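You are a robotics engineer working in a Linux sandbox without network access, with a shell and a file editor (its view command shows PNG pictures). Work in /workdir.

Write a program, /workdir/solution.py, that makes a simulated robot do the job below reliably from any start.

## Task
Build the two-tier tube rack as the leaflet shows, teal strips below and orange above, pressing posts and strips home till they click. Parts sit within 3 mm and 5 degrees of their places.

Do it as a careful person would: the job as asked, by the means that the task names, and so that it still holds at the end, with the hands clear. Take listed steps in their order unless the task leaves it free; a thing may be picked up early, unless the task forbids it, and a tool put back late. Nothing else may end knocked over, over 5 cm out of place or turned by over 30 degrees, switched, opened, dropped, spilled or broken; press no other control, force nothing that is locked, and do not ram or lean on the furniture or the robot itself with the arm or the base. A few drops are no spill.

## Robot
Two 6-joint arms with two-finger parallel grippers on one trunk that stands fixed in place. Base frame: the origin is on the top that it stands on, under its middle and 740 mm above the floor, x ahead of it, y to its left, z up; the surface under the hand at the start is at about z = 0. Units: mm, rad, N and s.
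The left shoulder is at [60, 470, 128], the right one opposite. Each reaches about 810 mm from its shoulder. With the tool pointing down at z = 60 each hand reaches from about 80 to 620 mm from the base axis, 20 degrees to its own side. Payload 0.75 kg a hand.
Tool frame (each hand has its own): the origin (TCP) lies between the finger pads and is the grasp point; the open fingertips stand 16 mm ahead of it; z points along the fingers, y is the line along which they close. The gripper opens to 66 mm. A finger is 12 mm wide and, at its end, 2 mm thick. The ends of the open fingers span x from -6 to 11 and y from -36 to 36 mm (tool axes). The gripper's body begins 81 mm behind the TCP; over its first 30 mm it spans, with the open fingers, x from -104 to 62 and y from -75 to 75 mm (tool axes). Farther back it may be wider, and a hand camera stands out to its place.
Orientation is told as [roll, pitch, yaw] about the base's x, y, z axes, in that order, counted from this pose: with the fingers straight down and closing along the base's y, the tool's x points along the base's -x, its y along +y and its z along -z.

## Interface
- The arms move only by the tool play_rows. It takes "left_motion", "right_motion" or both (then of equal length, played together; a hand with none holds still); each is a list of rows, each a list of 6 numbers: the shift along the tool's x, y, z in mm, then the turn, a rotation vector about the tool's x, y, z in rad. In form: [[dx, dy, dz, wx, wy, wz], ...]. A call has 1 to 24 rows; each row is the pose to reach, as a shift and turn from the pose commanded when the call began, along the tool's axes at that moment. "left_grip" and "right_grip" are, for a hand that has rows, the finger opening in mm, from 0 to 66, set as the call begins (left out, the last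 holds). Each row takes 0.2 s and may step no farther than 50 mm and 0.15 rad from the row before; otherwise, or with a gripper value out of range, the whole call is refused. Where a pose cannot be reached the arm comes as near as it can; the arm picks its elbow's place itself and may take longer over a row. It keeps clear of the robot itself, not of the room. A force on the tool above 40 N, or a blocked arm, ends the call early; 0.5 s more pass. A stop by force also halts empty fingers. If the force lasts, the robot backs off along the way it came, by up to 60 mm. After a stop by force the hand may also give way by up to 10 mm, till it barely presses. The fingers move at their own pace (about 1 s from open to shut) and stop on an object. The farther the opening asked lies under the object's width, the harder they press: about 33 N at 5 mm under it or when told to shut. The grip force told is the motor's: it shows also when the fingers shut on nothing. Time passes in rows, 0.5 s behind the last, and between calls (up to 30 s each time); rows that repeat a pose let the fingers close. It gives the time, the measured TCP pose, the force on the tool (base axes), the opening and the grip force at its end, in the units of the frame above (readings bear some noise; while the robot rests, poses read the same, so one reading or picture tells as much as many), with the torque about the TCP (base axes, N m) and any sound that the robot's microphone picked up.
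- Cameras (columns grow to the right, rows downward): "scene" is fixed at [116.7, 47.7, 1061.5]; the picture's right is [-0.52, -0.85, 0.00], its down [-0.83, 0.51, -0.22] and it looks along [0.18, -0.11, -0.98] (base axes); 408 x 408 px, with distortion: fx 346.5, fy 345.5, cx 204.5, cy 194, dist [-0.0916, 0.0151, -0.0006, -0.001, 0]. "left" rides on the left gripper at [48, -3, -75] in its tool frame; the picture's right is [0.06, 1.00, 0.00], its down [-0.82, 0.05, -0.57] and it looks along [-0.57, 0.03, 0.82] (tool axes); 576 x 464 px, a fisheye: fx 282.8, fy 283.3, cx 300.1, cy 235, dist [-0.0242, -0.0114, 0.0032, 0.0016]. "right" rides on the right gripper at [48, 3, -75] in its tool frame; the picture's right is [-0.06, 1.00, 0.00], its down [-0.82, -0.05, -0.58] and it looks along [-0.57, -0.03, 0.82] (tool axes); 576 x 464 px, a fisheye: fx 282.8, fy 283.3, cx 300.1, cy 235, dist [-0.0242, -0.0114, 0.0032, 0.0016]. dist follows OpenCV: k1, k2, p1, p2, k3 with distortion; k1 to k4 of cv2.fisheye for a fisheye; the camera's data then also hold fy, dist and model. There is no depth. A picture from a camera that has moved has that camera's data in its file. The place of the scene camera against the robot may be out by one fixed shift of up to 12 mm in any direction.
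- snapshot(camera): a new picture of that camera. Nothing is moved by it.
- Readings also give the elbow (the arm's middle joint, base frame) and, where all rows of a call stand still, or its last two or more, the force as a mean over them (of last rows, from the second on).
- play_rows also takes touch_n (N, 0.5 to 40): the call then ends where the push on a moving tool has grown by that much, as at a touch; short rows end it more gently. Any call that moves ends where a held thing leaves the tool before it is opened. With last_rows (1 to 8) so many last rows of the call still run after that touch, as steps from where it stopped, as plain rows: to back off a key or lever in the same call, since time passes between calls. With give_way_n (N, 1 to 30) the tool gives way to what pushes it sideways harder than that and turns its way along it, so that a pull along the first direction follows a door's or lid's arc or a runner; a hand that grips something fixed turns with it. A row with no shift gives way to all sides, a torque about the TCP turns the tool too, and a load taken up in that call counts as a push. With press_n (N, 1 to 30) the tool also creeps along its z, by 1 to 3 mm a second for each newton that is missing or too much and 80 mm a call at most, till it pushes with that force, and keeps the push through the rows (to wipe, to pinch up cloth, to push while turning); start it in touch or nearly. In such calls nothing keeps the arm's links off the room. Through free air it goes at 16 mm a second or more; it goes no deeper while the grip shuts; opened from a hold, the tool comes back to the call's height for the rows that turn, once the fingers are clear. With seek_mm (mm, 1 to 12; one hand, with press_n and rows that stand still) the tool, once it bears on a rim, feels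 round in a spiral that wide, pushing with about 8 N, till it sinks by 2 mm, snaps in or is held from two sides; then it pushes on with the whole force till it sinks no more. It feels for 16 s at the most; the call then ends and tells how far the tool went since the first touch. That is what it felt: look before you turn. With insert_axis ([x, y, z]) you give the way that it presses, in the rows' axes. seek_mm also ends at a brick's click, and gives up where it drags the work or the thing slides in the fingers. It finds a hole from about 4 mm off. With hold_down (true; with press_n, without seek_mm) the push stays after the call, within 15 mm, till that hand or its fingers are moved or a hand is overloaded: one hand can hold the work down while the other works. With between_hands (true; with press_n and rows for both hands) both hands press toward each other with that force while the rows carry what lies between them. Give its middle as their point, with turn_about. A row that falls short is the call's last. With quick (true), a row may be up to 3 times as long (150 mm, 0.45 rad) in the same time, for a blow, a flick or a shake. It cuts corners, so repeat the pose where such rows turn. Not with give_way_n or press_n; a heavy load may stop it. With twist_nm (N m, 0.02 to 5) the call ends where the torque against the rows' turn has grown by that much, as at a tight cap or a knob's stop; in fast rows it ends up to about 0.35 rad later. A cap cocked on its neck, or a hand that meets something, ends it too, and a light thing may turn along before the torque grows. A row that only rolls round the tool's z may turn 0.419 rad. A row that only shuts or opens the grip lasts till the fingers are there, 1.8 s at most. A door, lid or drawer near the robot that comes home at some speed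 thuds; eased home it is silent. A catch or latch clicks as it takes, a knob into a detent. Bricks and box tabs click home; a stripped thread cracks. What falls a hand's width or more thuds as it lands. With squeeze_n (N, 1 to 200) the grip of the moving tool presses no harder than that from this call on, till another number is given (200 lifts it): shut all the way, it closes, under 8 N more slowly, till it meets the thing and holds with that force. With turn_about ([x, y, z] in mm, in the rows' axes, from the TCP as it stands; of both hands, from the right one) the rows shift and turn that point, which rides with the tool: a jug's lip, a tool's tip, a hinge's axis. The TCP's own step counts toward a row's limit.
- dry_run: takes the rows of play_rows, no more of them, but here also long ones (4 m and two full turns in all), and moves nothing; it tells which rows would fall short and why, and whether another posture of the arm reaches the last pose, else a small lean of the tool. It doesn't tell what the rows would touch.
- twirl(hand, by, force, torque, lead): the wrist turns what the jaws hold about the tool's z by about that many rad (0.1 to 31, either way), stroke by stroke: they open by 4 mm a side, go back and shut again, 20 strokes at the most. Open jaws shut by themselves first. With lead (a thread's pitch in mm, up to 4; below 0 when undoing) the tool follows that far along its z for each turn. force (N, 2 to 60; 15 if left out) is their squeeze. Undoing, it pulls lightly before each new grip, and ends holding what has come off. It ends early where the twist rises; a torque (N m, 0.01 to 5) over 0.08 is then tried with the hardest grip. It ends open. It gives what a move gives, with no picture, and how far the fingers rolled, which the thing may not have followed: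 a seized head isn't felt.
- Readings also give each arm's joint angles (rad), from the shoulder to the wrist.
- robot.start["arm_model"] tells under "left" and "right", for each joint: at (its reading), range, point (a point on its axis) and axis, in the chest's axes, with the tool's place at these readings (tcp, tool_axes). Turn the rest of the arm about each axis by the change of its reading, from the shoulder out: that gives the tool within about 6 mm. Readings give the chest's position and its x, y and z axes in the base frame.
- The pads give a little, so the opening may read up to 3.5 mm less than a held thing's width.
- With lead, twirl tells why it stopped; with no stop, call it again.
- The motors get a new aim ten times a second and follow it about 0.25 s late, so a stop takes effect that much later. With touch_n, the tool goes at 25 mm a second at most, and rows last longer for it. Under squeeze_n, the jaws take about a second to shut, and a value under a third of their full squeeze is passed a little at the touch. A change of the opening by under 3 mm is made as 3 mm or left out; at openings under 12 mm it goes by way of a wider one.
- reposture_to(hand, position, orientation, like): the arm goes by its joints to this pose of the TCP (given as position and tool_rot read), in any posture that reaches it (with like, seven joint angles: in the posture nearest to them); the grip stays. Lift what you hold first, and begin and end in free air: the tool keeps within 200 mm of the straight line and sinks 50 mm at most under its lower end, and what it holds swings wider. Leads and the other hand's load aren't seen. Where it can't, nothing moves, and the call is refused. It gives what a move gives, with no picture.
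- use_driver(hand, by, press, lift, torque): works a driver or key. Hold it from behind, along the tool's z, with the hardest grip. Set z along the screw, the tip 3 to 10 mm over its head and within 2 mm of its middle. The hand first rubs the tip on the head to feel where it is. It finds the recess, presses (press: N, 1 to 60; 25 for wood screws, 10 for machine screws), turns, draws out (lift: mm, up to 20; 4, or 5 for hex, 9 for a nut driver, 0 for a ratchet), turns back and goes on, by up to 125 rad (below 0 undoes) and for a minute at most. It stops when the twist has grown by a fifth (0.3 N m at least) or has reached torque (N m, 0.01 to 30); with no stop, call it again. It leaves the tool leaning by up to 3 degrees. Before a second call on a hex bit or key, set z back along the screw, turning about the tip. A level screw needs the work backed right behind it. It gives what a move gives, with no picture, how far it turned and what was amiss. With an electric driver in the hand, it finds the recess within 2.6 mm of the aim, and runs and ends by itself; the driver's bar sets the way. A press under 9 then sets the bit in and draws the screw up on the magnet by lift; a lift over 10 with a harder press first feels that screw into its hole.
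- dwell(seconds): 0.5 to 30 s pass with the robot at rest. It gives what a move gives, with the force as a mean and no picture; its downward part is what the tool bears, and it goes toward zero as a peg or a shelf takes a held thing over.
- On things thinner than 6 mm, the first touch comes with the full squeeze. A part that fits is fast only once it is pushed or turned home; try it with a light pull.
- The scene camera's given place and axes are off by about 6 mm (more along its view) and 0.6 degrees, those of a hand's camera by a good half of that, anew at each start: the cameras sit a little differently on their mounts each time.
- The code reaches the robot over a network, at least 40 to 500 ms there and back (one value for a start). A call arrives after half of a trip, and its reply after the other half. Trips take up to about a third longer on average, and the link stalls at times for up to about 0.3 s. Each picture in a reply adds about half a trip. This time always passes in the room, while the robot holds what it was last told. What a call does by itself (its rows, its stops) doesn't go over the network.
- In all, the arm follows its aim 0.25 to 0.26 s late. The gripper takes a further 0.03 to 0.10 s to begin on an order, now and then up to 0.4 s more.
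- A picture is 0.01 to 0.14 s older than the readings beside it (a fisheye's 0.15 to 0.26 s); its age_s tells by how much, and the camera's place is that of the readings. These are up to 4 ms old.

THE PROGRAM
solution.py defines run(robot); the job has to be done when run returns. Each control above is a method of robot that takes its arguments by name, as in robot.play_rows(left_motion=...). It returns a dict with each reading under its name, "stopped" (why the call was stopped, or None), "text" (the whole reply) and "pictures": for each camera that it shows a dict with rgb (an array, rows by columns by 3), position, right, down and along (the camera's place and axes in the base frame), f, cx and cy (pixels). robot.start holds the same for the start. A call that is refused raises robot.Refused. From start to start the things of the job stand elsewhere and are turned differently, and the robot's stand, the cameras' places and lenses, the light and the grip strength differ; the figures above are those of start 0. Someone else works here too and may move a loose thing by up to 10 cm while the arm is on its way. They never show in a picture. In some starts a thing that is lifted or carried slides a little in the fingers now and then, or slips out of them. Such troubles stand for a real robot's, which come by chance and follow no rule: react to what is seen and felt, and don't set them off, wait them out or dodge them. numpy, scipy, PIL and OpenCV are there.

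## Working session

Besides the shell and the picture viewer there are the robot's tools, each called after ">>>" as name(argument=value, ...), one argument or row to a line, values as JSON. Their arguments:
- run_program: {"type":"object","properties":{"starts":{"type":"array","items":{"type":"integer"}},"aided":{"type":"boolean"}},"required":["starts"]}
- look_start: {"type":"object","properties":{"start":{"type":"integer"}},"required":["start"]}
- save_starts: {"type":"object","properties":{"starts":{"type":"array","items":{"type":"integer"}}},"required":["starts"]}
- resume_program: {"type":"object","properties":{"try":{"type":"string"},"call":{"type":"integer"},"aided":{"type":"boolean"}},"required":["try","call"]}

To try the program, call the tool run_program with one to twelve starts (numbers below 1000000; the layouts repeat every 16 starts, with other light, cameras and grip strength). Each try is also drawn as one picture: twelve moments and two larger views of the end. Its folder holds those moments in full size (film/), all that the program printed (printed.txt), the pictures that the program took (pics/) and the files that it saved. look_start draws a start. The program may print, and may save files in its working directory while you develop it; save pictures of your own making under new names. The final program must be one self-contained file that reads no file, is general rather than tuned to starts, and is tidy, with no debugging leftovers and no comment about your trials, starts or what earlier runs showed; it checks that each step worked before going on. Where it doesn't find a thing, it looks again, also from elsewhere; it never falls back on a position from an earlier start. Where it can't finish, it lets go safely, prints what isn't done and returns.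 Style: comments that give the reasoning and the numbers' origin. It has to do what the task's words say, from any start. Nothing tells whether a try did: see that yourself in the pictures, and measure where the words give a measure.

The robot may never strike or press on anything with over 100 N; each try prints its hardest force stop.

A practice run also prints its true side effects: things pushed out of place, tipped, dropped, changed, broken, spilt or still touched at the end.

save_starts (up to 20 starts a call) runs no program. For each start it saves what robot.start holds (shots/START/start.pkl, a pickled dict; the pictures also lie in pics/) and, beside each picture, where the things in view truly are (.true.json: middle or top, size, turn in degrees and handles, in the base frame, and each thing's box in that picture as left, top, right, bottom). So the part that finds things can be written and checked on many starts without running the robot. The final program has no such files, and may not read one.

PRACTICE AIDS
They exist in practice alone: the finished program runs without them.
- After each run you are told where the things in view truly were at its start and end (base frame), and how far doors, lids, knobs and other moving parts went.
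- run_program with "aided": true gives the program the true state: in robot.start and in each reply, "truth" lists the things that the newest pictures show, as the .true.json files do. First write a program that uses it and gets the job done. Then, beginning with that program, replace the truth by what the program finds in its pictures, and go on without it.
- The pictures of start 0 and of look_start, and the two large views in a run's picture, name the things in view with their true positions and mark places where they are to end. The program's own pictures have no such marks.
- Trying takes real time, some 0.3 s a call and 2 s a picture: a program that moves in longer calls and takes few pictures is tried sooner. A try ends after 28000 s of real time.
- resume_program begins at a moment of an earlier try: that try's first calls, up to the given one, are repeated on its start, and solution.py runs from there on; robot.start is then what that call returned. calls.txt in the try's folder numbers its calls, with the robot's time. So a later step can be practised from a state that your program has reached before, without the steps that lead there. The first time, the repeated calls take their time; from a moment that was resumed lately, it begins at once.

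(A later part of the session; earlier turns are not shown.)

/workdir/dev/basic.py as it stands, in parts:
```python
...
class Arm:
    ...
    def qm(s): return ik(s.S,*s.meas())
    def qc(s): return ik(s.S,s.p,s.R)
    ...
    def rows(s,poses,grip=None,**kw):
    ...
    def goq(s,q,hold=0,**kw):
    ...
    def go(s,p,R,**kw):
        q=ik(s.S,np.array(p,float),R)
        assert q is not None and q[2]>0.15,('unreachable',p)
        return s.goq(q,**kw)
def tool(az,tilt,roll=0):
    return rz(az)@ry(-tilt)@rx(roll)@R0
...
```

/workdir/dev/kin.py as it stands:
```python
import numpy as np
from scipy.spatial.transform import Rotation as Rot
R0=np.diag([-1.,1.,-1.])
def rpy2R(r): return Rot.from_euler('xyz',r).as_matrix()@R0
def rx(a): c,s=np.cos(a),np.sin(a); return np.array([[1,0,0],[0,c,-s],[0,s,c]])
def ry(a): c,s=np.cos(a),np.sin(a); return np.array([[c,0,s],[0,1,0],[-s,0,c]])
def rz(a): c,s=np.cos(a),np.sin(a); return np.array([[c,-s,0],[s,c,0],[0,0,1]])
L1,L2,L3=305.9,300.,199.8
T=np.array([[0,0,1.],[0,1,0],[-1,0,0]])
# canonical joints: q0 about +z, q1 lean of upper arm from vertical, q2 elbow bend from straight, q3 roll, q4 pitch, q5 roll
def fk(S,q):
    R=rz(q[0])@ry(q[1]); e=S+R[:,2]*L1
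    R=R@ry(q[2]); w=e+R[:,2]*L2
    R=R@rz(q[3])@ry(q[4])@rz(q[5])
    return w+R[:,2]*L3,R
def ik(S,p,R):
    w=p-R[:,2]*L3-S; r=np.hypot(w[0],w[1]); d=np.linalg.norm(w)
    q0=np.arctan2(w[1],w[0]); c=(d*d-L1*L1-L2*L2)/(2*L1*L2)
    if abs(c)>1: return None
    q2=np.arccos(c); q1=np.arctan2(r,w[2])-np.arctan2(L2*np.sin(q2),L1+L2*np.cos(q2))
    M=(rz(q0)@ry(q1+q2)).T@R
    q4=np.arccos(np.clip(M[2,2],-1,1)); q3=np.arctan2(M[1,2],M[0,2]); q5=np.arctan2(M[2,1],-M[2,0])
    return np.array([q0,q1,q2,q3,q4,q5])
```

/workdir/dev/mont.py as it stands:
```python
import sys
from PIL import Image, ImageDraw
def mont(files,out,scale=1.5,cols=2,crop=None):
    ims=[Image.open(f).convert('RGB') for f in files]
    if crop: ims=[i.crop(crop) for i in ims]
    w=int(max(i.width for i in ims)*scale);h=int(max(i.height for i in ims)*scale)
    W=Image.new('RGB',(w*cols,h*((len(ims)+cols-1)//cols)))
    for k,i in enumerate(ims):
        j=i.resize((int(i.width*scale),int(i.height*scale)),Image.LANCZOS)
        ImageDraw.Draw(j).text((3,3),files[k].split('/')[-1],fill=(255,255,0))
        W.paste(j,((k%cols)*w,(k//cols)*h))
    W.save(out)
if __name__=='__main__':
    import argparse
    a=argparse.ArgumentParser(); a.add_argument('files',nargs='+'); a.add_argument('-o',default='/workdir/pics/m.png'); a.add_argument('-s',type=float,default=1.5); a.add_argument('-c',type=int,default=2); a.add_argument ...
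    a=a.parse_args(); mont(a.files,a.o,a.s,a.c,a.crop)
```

View /workdir/pics/m.png

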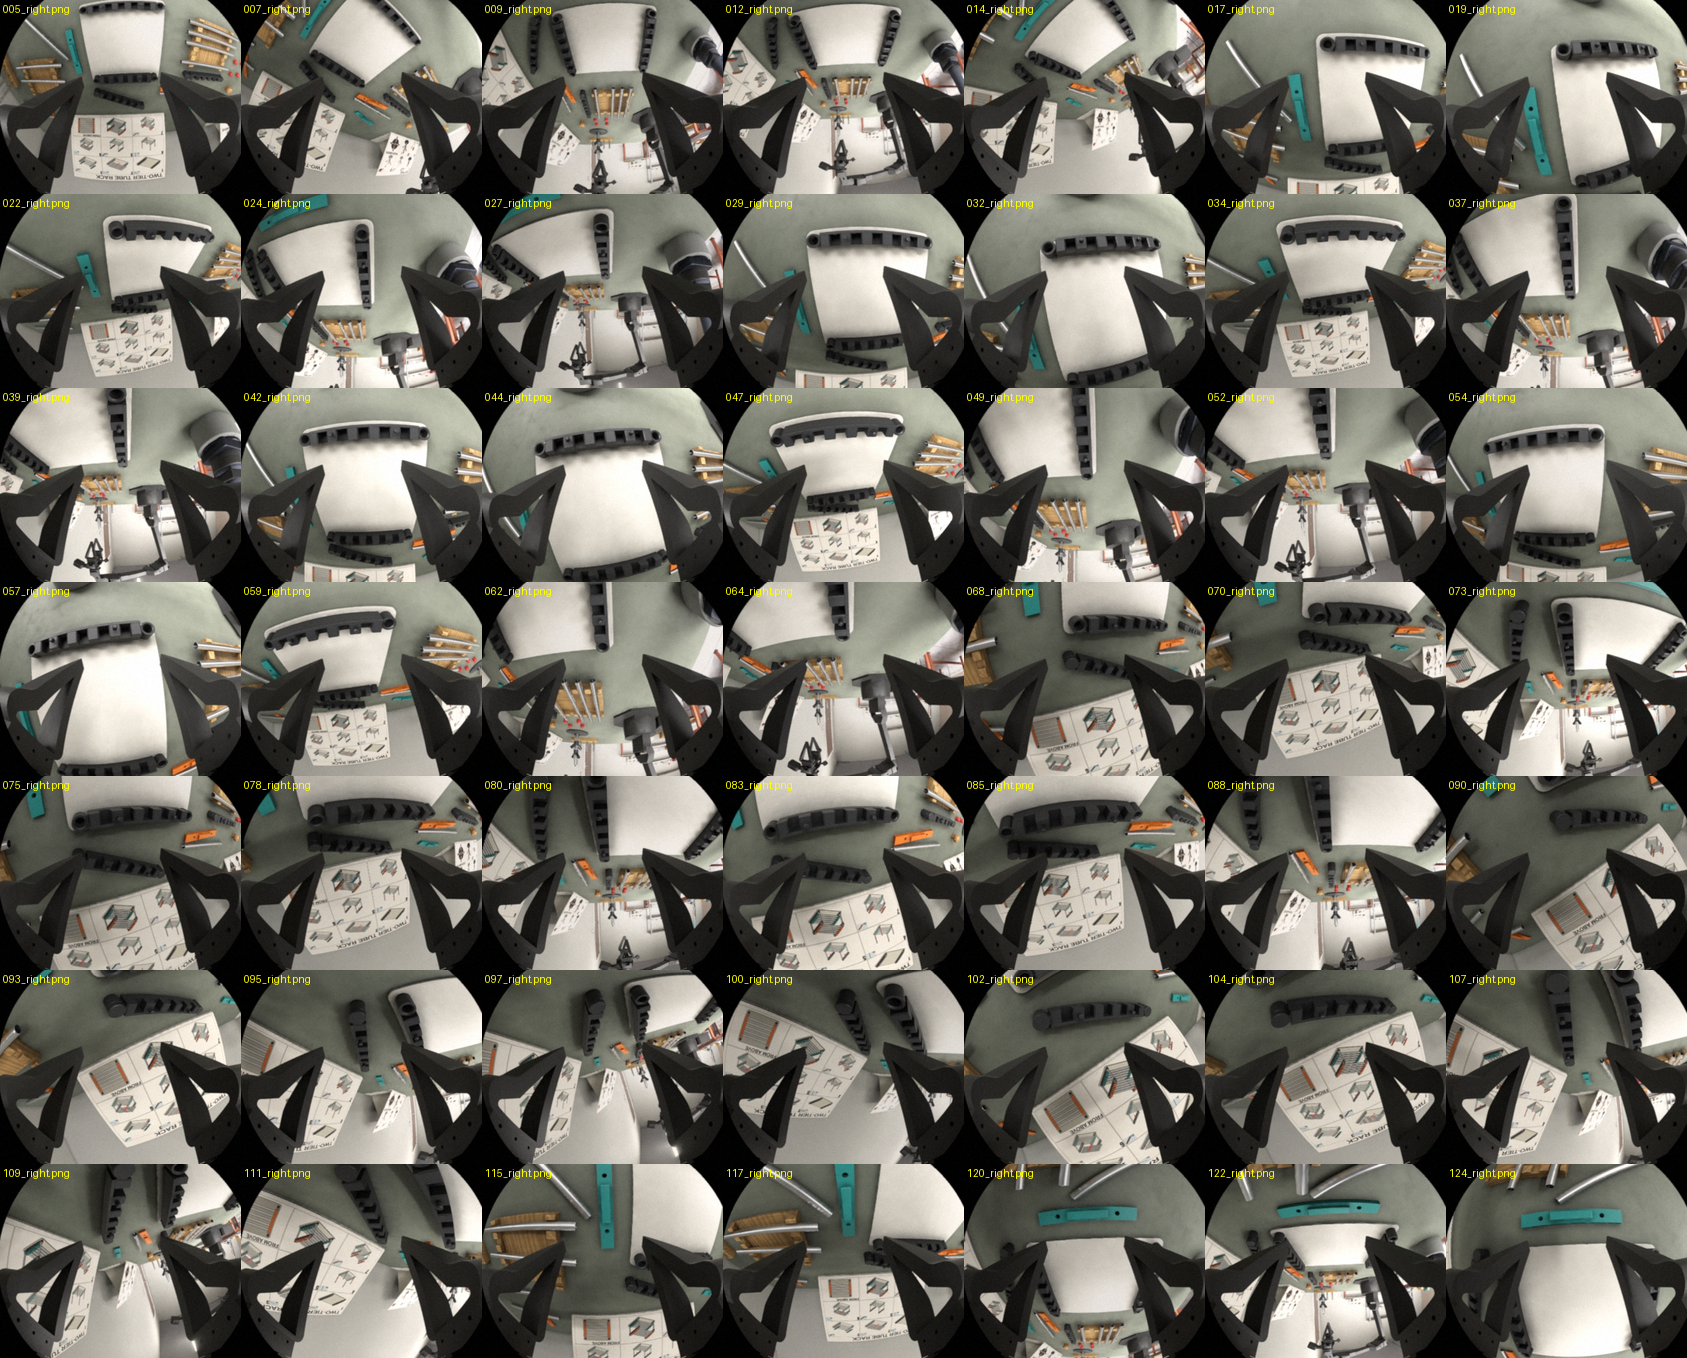

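```bash
cd /workdir; python3 - <<'E'
from PIL import Image
import numpy as np
P='runs/005_start10/pics/%s_right.png'
W=Image.new('RGB',(1680,1500))
items=[('042',(120,50,470,170)),('044',(100,70,450,190)),('083',(80,50,430,170)),('104',(130,40,480,160)),('122',(150,40,500,160)),('124',(150,70,500,190))]
W=Image.new('RGB',(1400,480*3))
for n,part in enumerate([items[:3],items[3:]]):
  for k,(f,c) in enumerate(part):
    im=np.array(Image.open(P%f).convert('RGB').crop(c).resize((1400,480),Image.BICUBIC))/255.
    if f<'110': im=np.clip(im/0.5,0,1)**0.8
    W.paste(Image.fromarray((im*255).astype('uint8')),(0,k*480))
  W.save('pics/m%d.png'%n)
E
```

```text
(no output)
```

View /workdir/pics/m0.png

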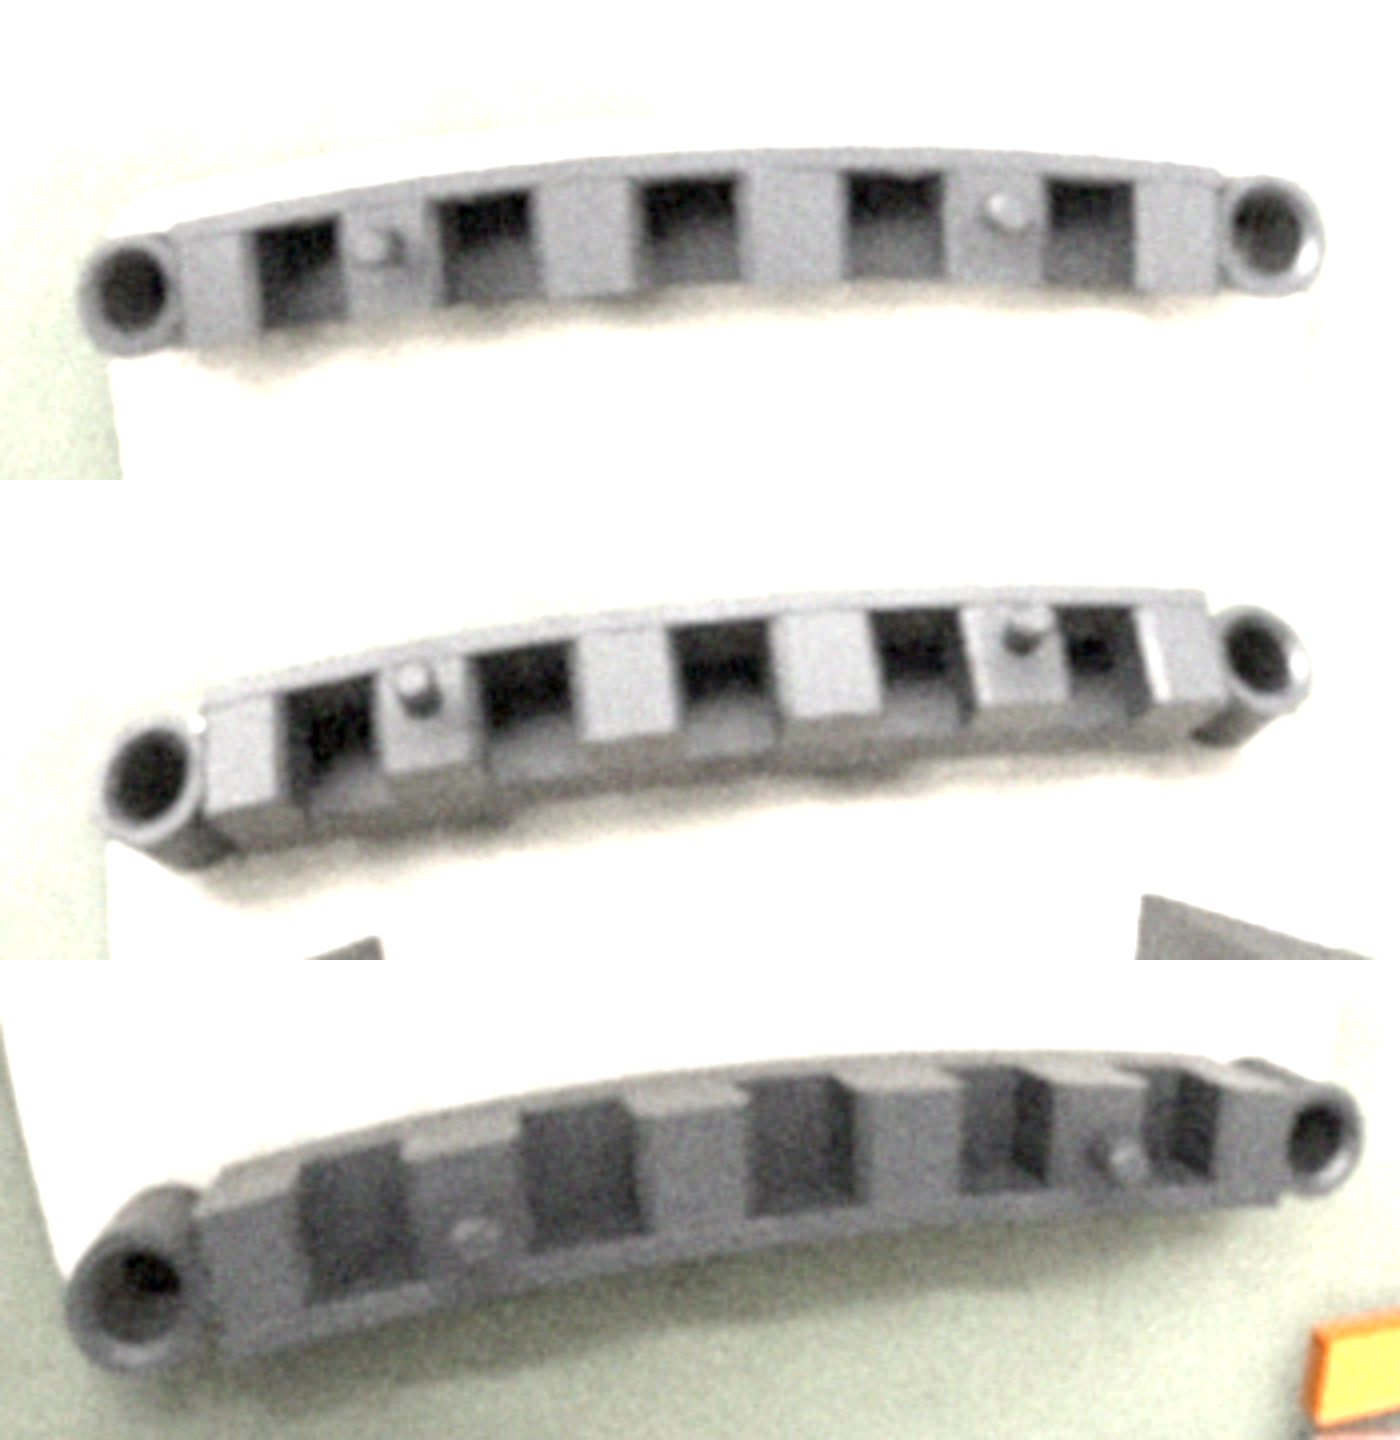

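View /workdir/pics/m1.png

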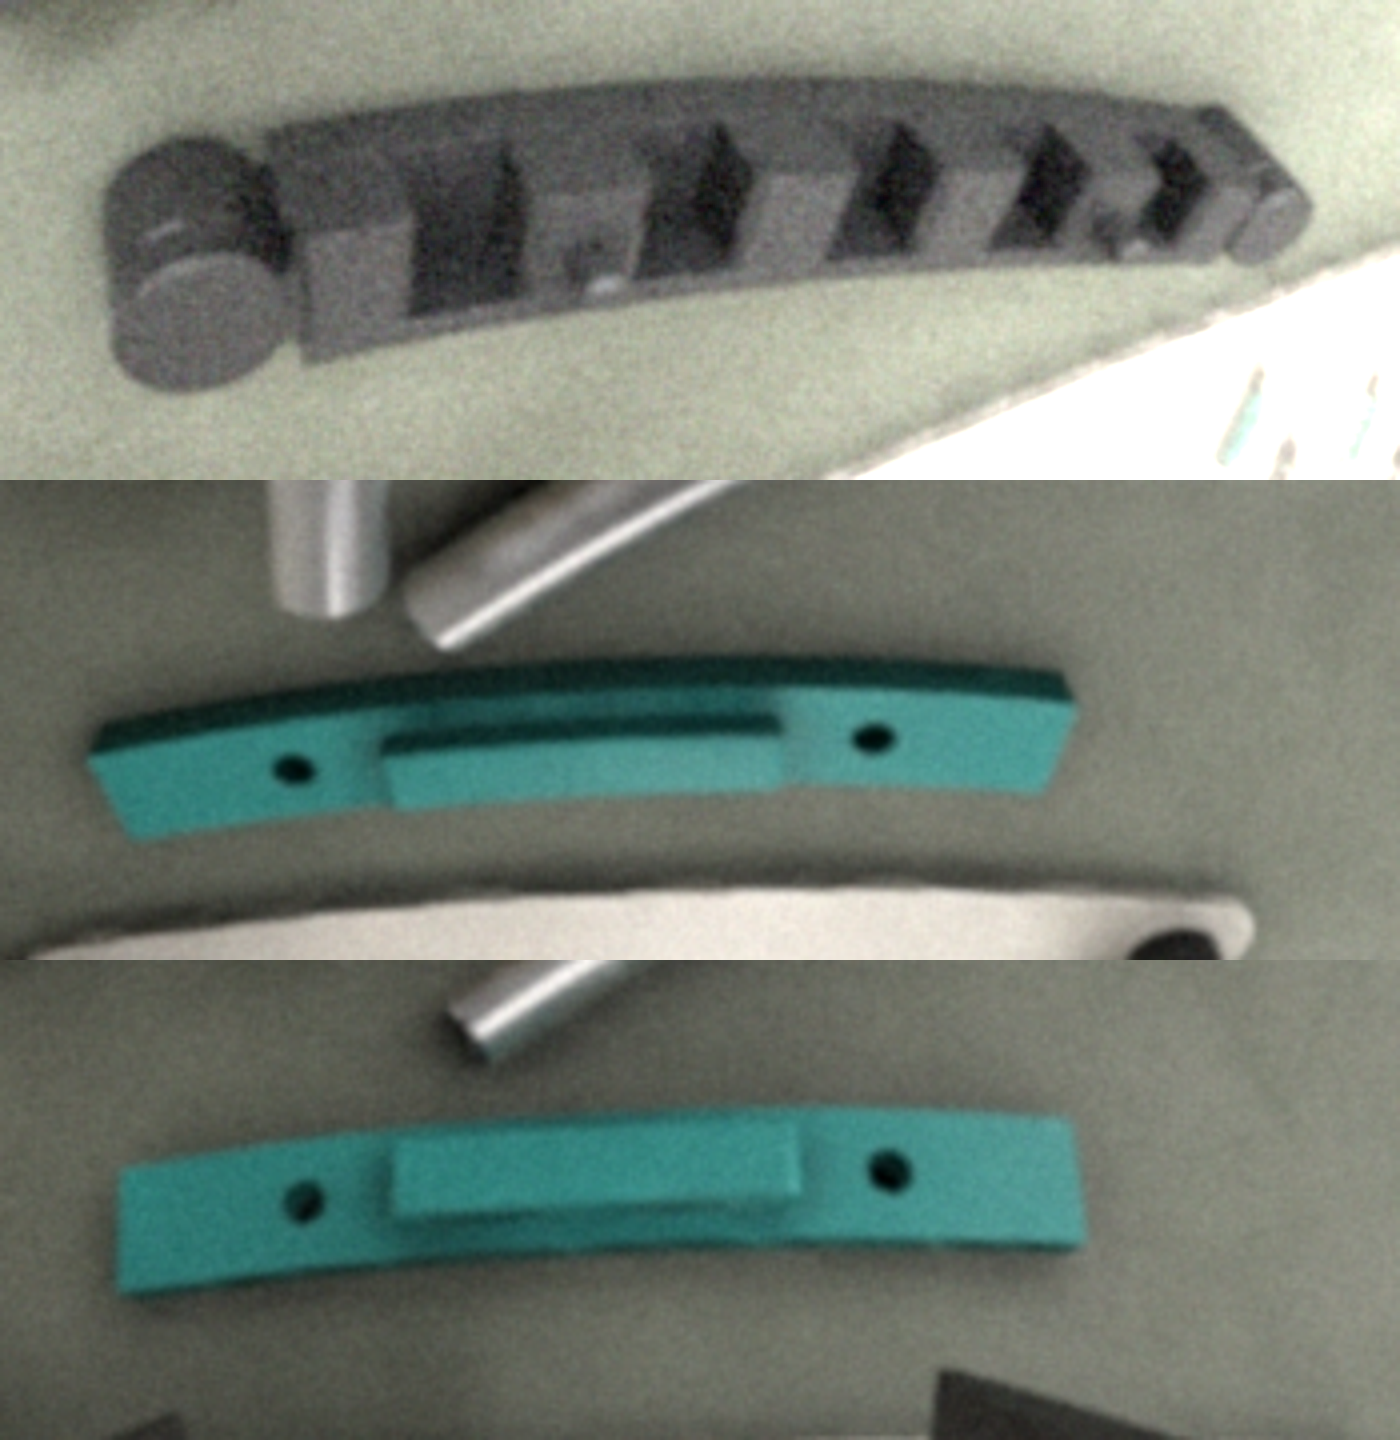

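```bash
cd /workdir; cp runs/005_start10/log.pkl dev/geo10.pkl; cat dev/kin.py dev/basic.py > solution.py; cat >> solution.py <<'E'
def run(robot):
    A=Arm(robot,'right'); B=Arm(robot,'left'); log=[]
    D=np.radians
    B.go([330,380,250],tool(0,0))
    A.go([300,-200,220],tool(0,0))
    def shot(A,tag):
        r=robot.snapshot(camera=A.side); log.append(dict(side=A.side,pic=r['pictures'][A.side],q=A.qm(),qc=A.qc(),tag=tag,w=A.last[A.side+'_grip_width'],f=A.last[A.side+'_ft_force'],t=A.last['clock']))
    for M in (A,B):
        sg=1 if M is A else -1
        M.go([310,22,110],tool(D(90*sg),D(10)))
        M.go([290,22,45],tool(D(90*sg),D(-10)))
        for w in [66,50,35,20,12,0]:
            M.rows([(M.p,M.R)]*4,grip=w); shot(M,'finger')
        M.go([230,22-40*sg,140],tool(D(45*sg),D(0)),grip=12,hold=2)
        if M is A:
            q0=M.qc()
            for i in range(4):
                M.last=robot.dwell(seconds=0.5); shot(M,'rest')
            for k in [1,2,3,4,5,6,5,4,3,2,1,0,-1,-2,-3,-2,-1,0]:
                M.goq(q0+k*0.007*np.array([1,1,-1,1,1,1])); shot(M,'step')
        M.go([300,-250*sg,220],tool(0,0))
    pickle.dump(log,open('log.pkl','wb'))
E
cat > dev/vis.py <<'E'
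import cv2
import numpy as np
from scipy.spatial.transform import Rotation


# ---------------------------------------------------------------- poses

def pose(position=(0, 0, 0), rotation=None):
    T = np.eye(4)
    T[:3, 3] = position
    if rotation is not None:
        T[:3, :3] = rotation
    return T


def rot_x(a):
    return np.array([[1, 0, 0], [0, np.cos(a), -np.sin(a)], [0, np.sin(a), np.cos(a)]])


def rot_y(a):
    return np.array([[np.cos(a), 0, np.sin(a)], [0, 1, 0], [-np.sin(a), 0, np.cos(a)]])


def rot_z(a):
    return np.array([[np.cos(a), -np.sin(a), 0], [np.sin(a), np.cos(a), 0], [0, 0, 1]])


def rot_vec(w):
    return cv2.Rodrigues(np.asarray(w, float))[0]


def inverse(T):
    return pose(-T[:3, :3].T @ T[:3, 3], T[:3, :3].T)


def apply(T, points):
    return np.asarray(points, float) @ T[:3, :3].T + T[:3, 3]


def nudged(T, step):
    """T shifted by step[:3] and turned by step[3:], both along its own axes."""
    return T @ pose(step[:3], rot_vec(step[3:]))


def step_to(A, B):
    """The step with nudged(A, step) == B."""
    D = inverse(A) @ B
    return np.r_[D[:3, 3], Rotation.from_matrix(D[:3, :3]).as_rotvec()]


def unit(v):
    v = np.asarray(v, float)
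    return v / np.maximum(np.linalg.norm(v, axis=-1, keepdims=True), 1e-9)


def spread(*sigmas):
    return np.diag(np.square(np.array(sigmas, float)))


# ---------------------------------------------------------------- pictures

class Picture:
    """One camera picture with its lens; `place` is the camera's pose (x right, y down, z along)."""

    def __init__(self, data):
        self.rgb = np.asarray(data["rgb"], np.float32)
        self.smooth = cv2.GaussianBlur(self.rgb, (0, 0), 0.6)
        self.height, self.width = self.rgb.shape[:2]
        self.focal = np.array([data["f"], data.get("fy", data["f"])])
        self.centre = np.array([data["cx"], data["cy"]])
        self.dist = np.asarray(data["dist"], float)
        self.fisheye = data["model"] == "fisheye"
        u, _, vt = np.linalg.svd(np.column_stack([data["right"], data["down"], data["along"]]))
        self.place = pose(data["position"], u @ vt)

    def pixels(self, points):
        """Pixels of points given in the camera's axes (OpenCV's two lens models)."""
        x, y, z = points[..., 0], points[..., 1], points[..., 2]
        k = self.dist
        if self.fisheye:
            r = np.maximum(np.hypot(x, y), 1e-9)
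            t = np.minimum(np.arctan2(r, z), 1.5)
            t2 = t * t
            s = t * (1 + t2 * (k[0] + t2 * (k[1] + t2 * (k[2] + t2 * k[3])))) / r
            return np.stack([x * s, y * s], -1) * self.focal + self.centre
        z = np.maximum(z, 1.0)
        x, y = x / z, y / z
        r2 = np.minimum(x * x + y * y, 2.0)
        s = 1 + r2 * (k[0] + r2 * (k[1] + r2 * k[4]))
        return np.stack([x * s + 2 * k[2] * x * y + k[3] * (r2 + 2 * x * x),
                         y * s + 2 * k[3] * x * y + k[2] * (r2 + 2 * y * y)], -1) * self.focal + self.centre

    def inside(self, uv, margin=3):
        ok = ((uv[..., 0] > margin) & (uv[..., 0] < self.width - 1 - margin)
              & (uv[..., 1] > margin) & (uv[..., 1] < self.height - 1 - margin))
        if self.fisheye:
            ok &= np.linalg.norm(uv - self.centre, axis=-1) < 292 - margin
        return ok

    def colours(self, uv, image=None):
        uv = np.asarray(uv, np.float32)
        flat = uv.reshape(-1, uv.shape[-2], 2)
        got = cv2.remap(self.smooth if image is None else image, flat, None, cv2.INTER_LINEAR,
                        borderMode=cv2.BORDER_REPLICATE)
        return got.reshape(uv.shape[:-1] + got.shape[2:])
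E
ls runs | tail -1
```

```text
005_start10
```

>>> run_program(
  starts=[26],
  aided=true,
)

```text
start 26: the program ran to its end; ended at 62 s after 78 calls; force stops 0; side effects: none; picture: runs/006_start26/film.png
truly, at the start (base frame, mm): white rack base middle [277.0, 22.0, 20.0], turned -1.0 degrees; long bright tube middle [206.0, 300.0, 22.0], turned -93.0 degrees; long bright tube middle [237.0, 299.0, 22.0], turned -93.0 degrees; long bright tube middle [268.0, 297.0, 22.0], turned -93.0 degrees; long bright tube middle [469.0, 249.0, 6.0], turned 87.0 degrees; long bright tube middle [330.0, 294.0, 22.0], turned -93.0 degrees; long bright tube middle [293.0, -272.0, 22.0], turned -100.0 degrees; long bright tube middle [212.0, -207.0, 6.0], turned 33.0 degrees; long bright tube middle [354.0, -283.0, 22.0], turned -100.0 degrees; long bright tube middle [574.0, -393.0, 12.0], turned 86.0 degrees; long bright tube middle [474.0, -410.0, 6.0], turned 90.0 degrees; black side rail middle [382.0, 306.0, 17.0], turned -3.0 degrees; black side rail middle [477.0, -3.0, 17.0], turned 153.0 degrees; short bright post middle [197.0, -466.0, 71.0], turned 86.0 degrees; short bright post middle [243.0, -469.0, 71.0], turned 86.0 degrees; short bright post middle [289.0, -471.0, 71.0], turned 86.0 degrees
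truly, at the end (base frame, mm): white rack base middle [277.0, 22.0, 20.0], turned -1.0 degrees; long bright tube middle [206.0, 300.0, 22.0], turned -93.0 degrees; long bright tube middle [237.0, 299.0, 22.0], turned -93.0 degrees; long bright tube middle [268.0, 297.0, 22.0], turned -93.0 degrees; long bright tube middle [469.0, 249.0, 6.0], turned 87.0 degrees; long bright tube middle [330.0, 294.0, 22.0], turned -93.0 degrees; long bright tube middle [293.0, -272.0, 22.0], turned -100.0 degrees; long bright tube middle [212.0, -207.0, 6.0], turned 33.0 degrees; long bright tube middle [354.0, -283.0, 22.0], turned -100.0 degrees; long bright tube middle [574.0, -393.0, 12.0], turned 86.0 degrees; long bright tube middle [474.0, -410.0, 6.0], turned 90.0 degrees; black side rail middle [382.0, 306.0, 17.0], turned -3.0 degrees; black side rail middle [477.0, -3.0, 17.0], turned 153.0 degrees; short bright post middle [197.0, -466.0, 71.0], turned 86.0 degrees; short bright post middle [243.0, -469.0, 71.0], turned 86.0 degrees; short bright post middle [289.0, -471.0, 71.0], turned 86.0 degrees
```

```bash
cd /workdir; R=$(ls -d runs/*_start26|tail -1); cp $R/log.pkl dev/fing26.pkl; F=($(ls $R/pics/*_right.png | tail -n +2)); python3 dev/mont.py ${F[0]} ${F[2]} ${F[4]} ${F[5]} -s 1.5 -c 2
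```

```text
(no output)
```

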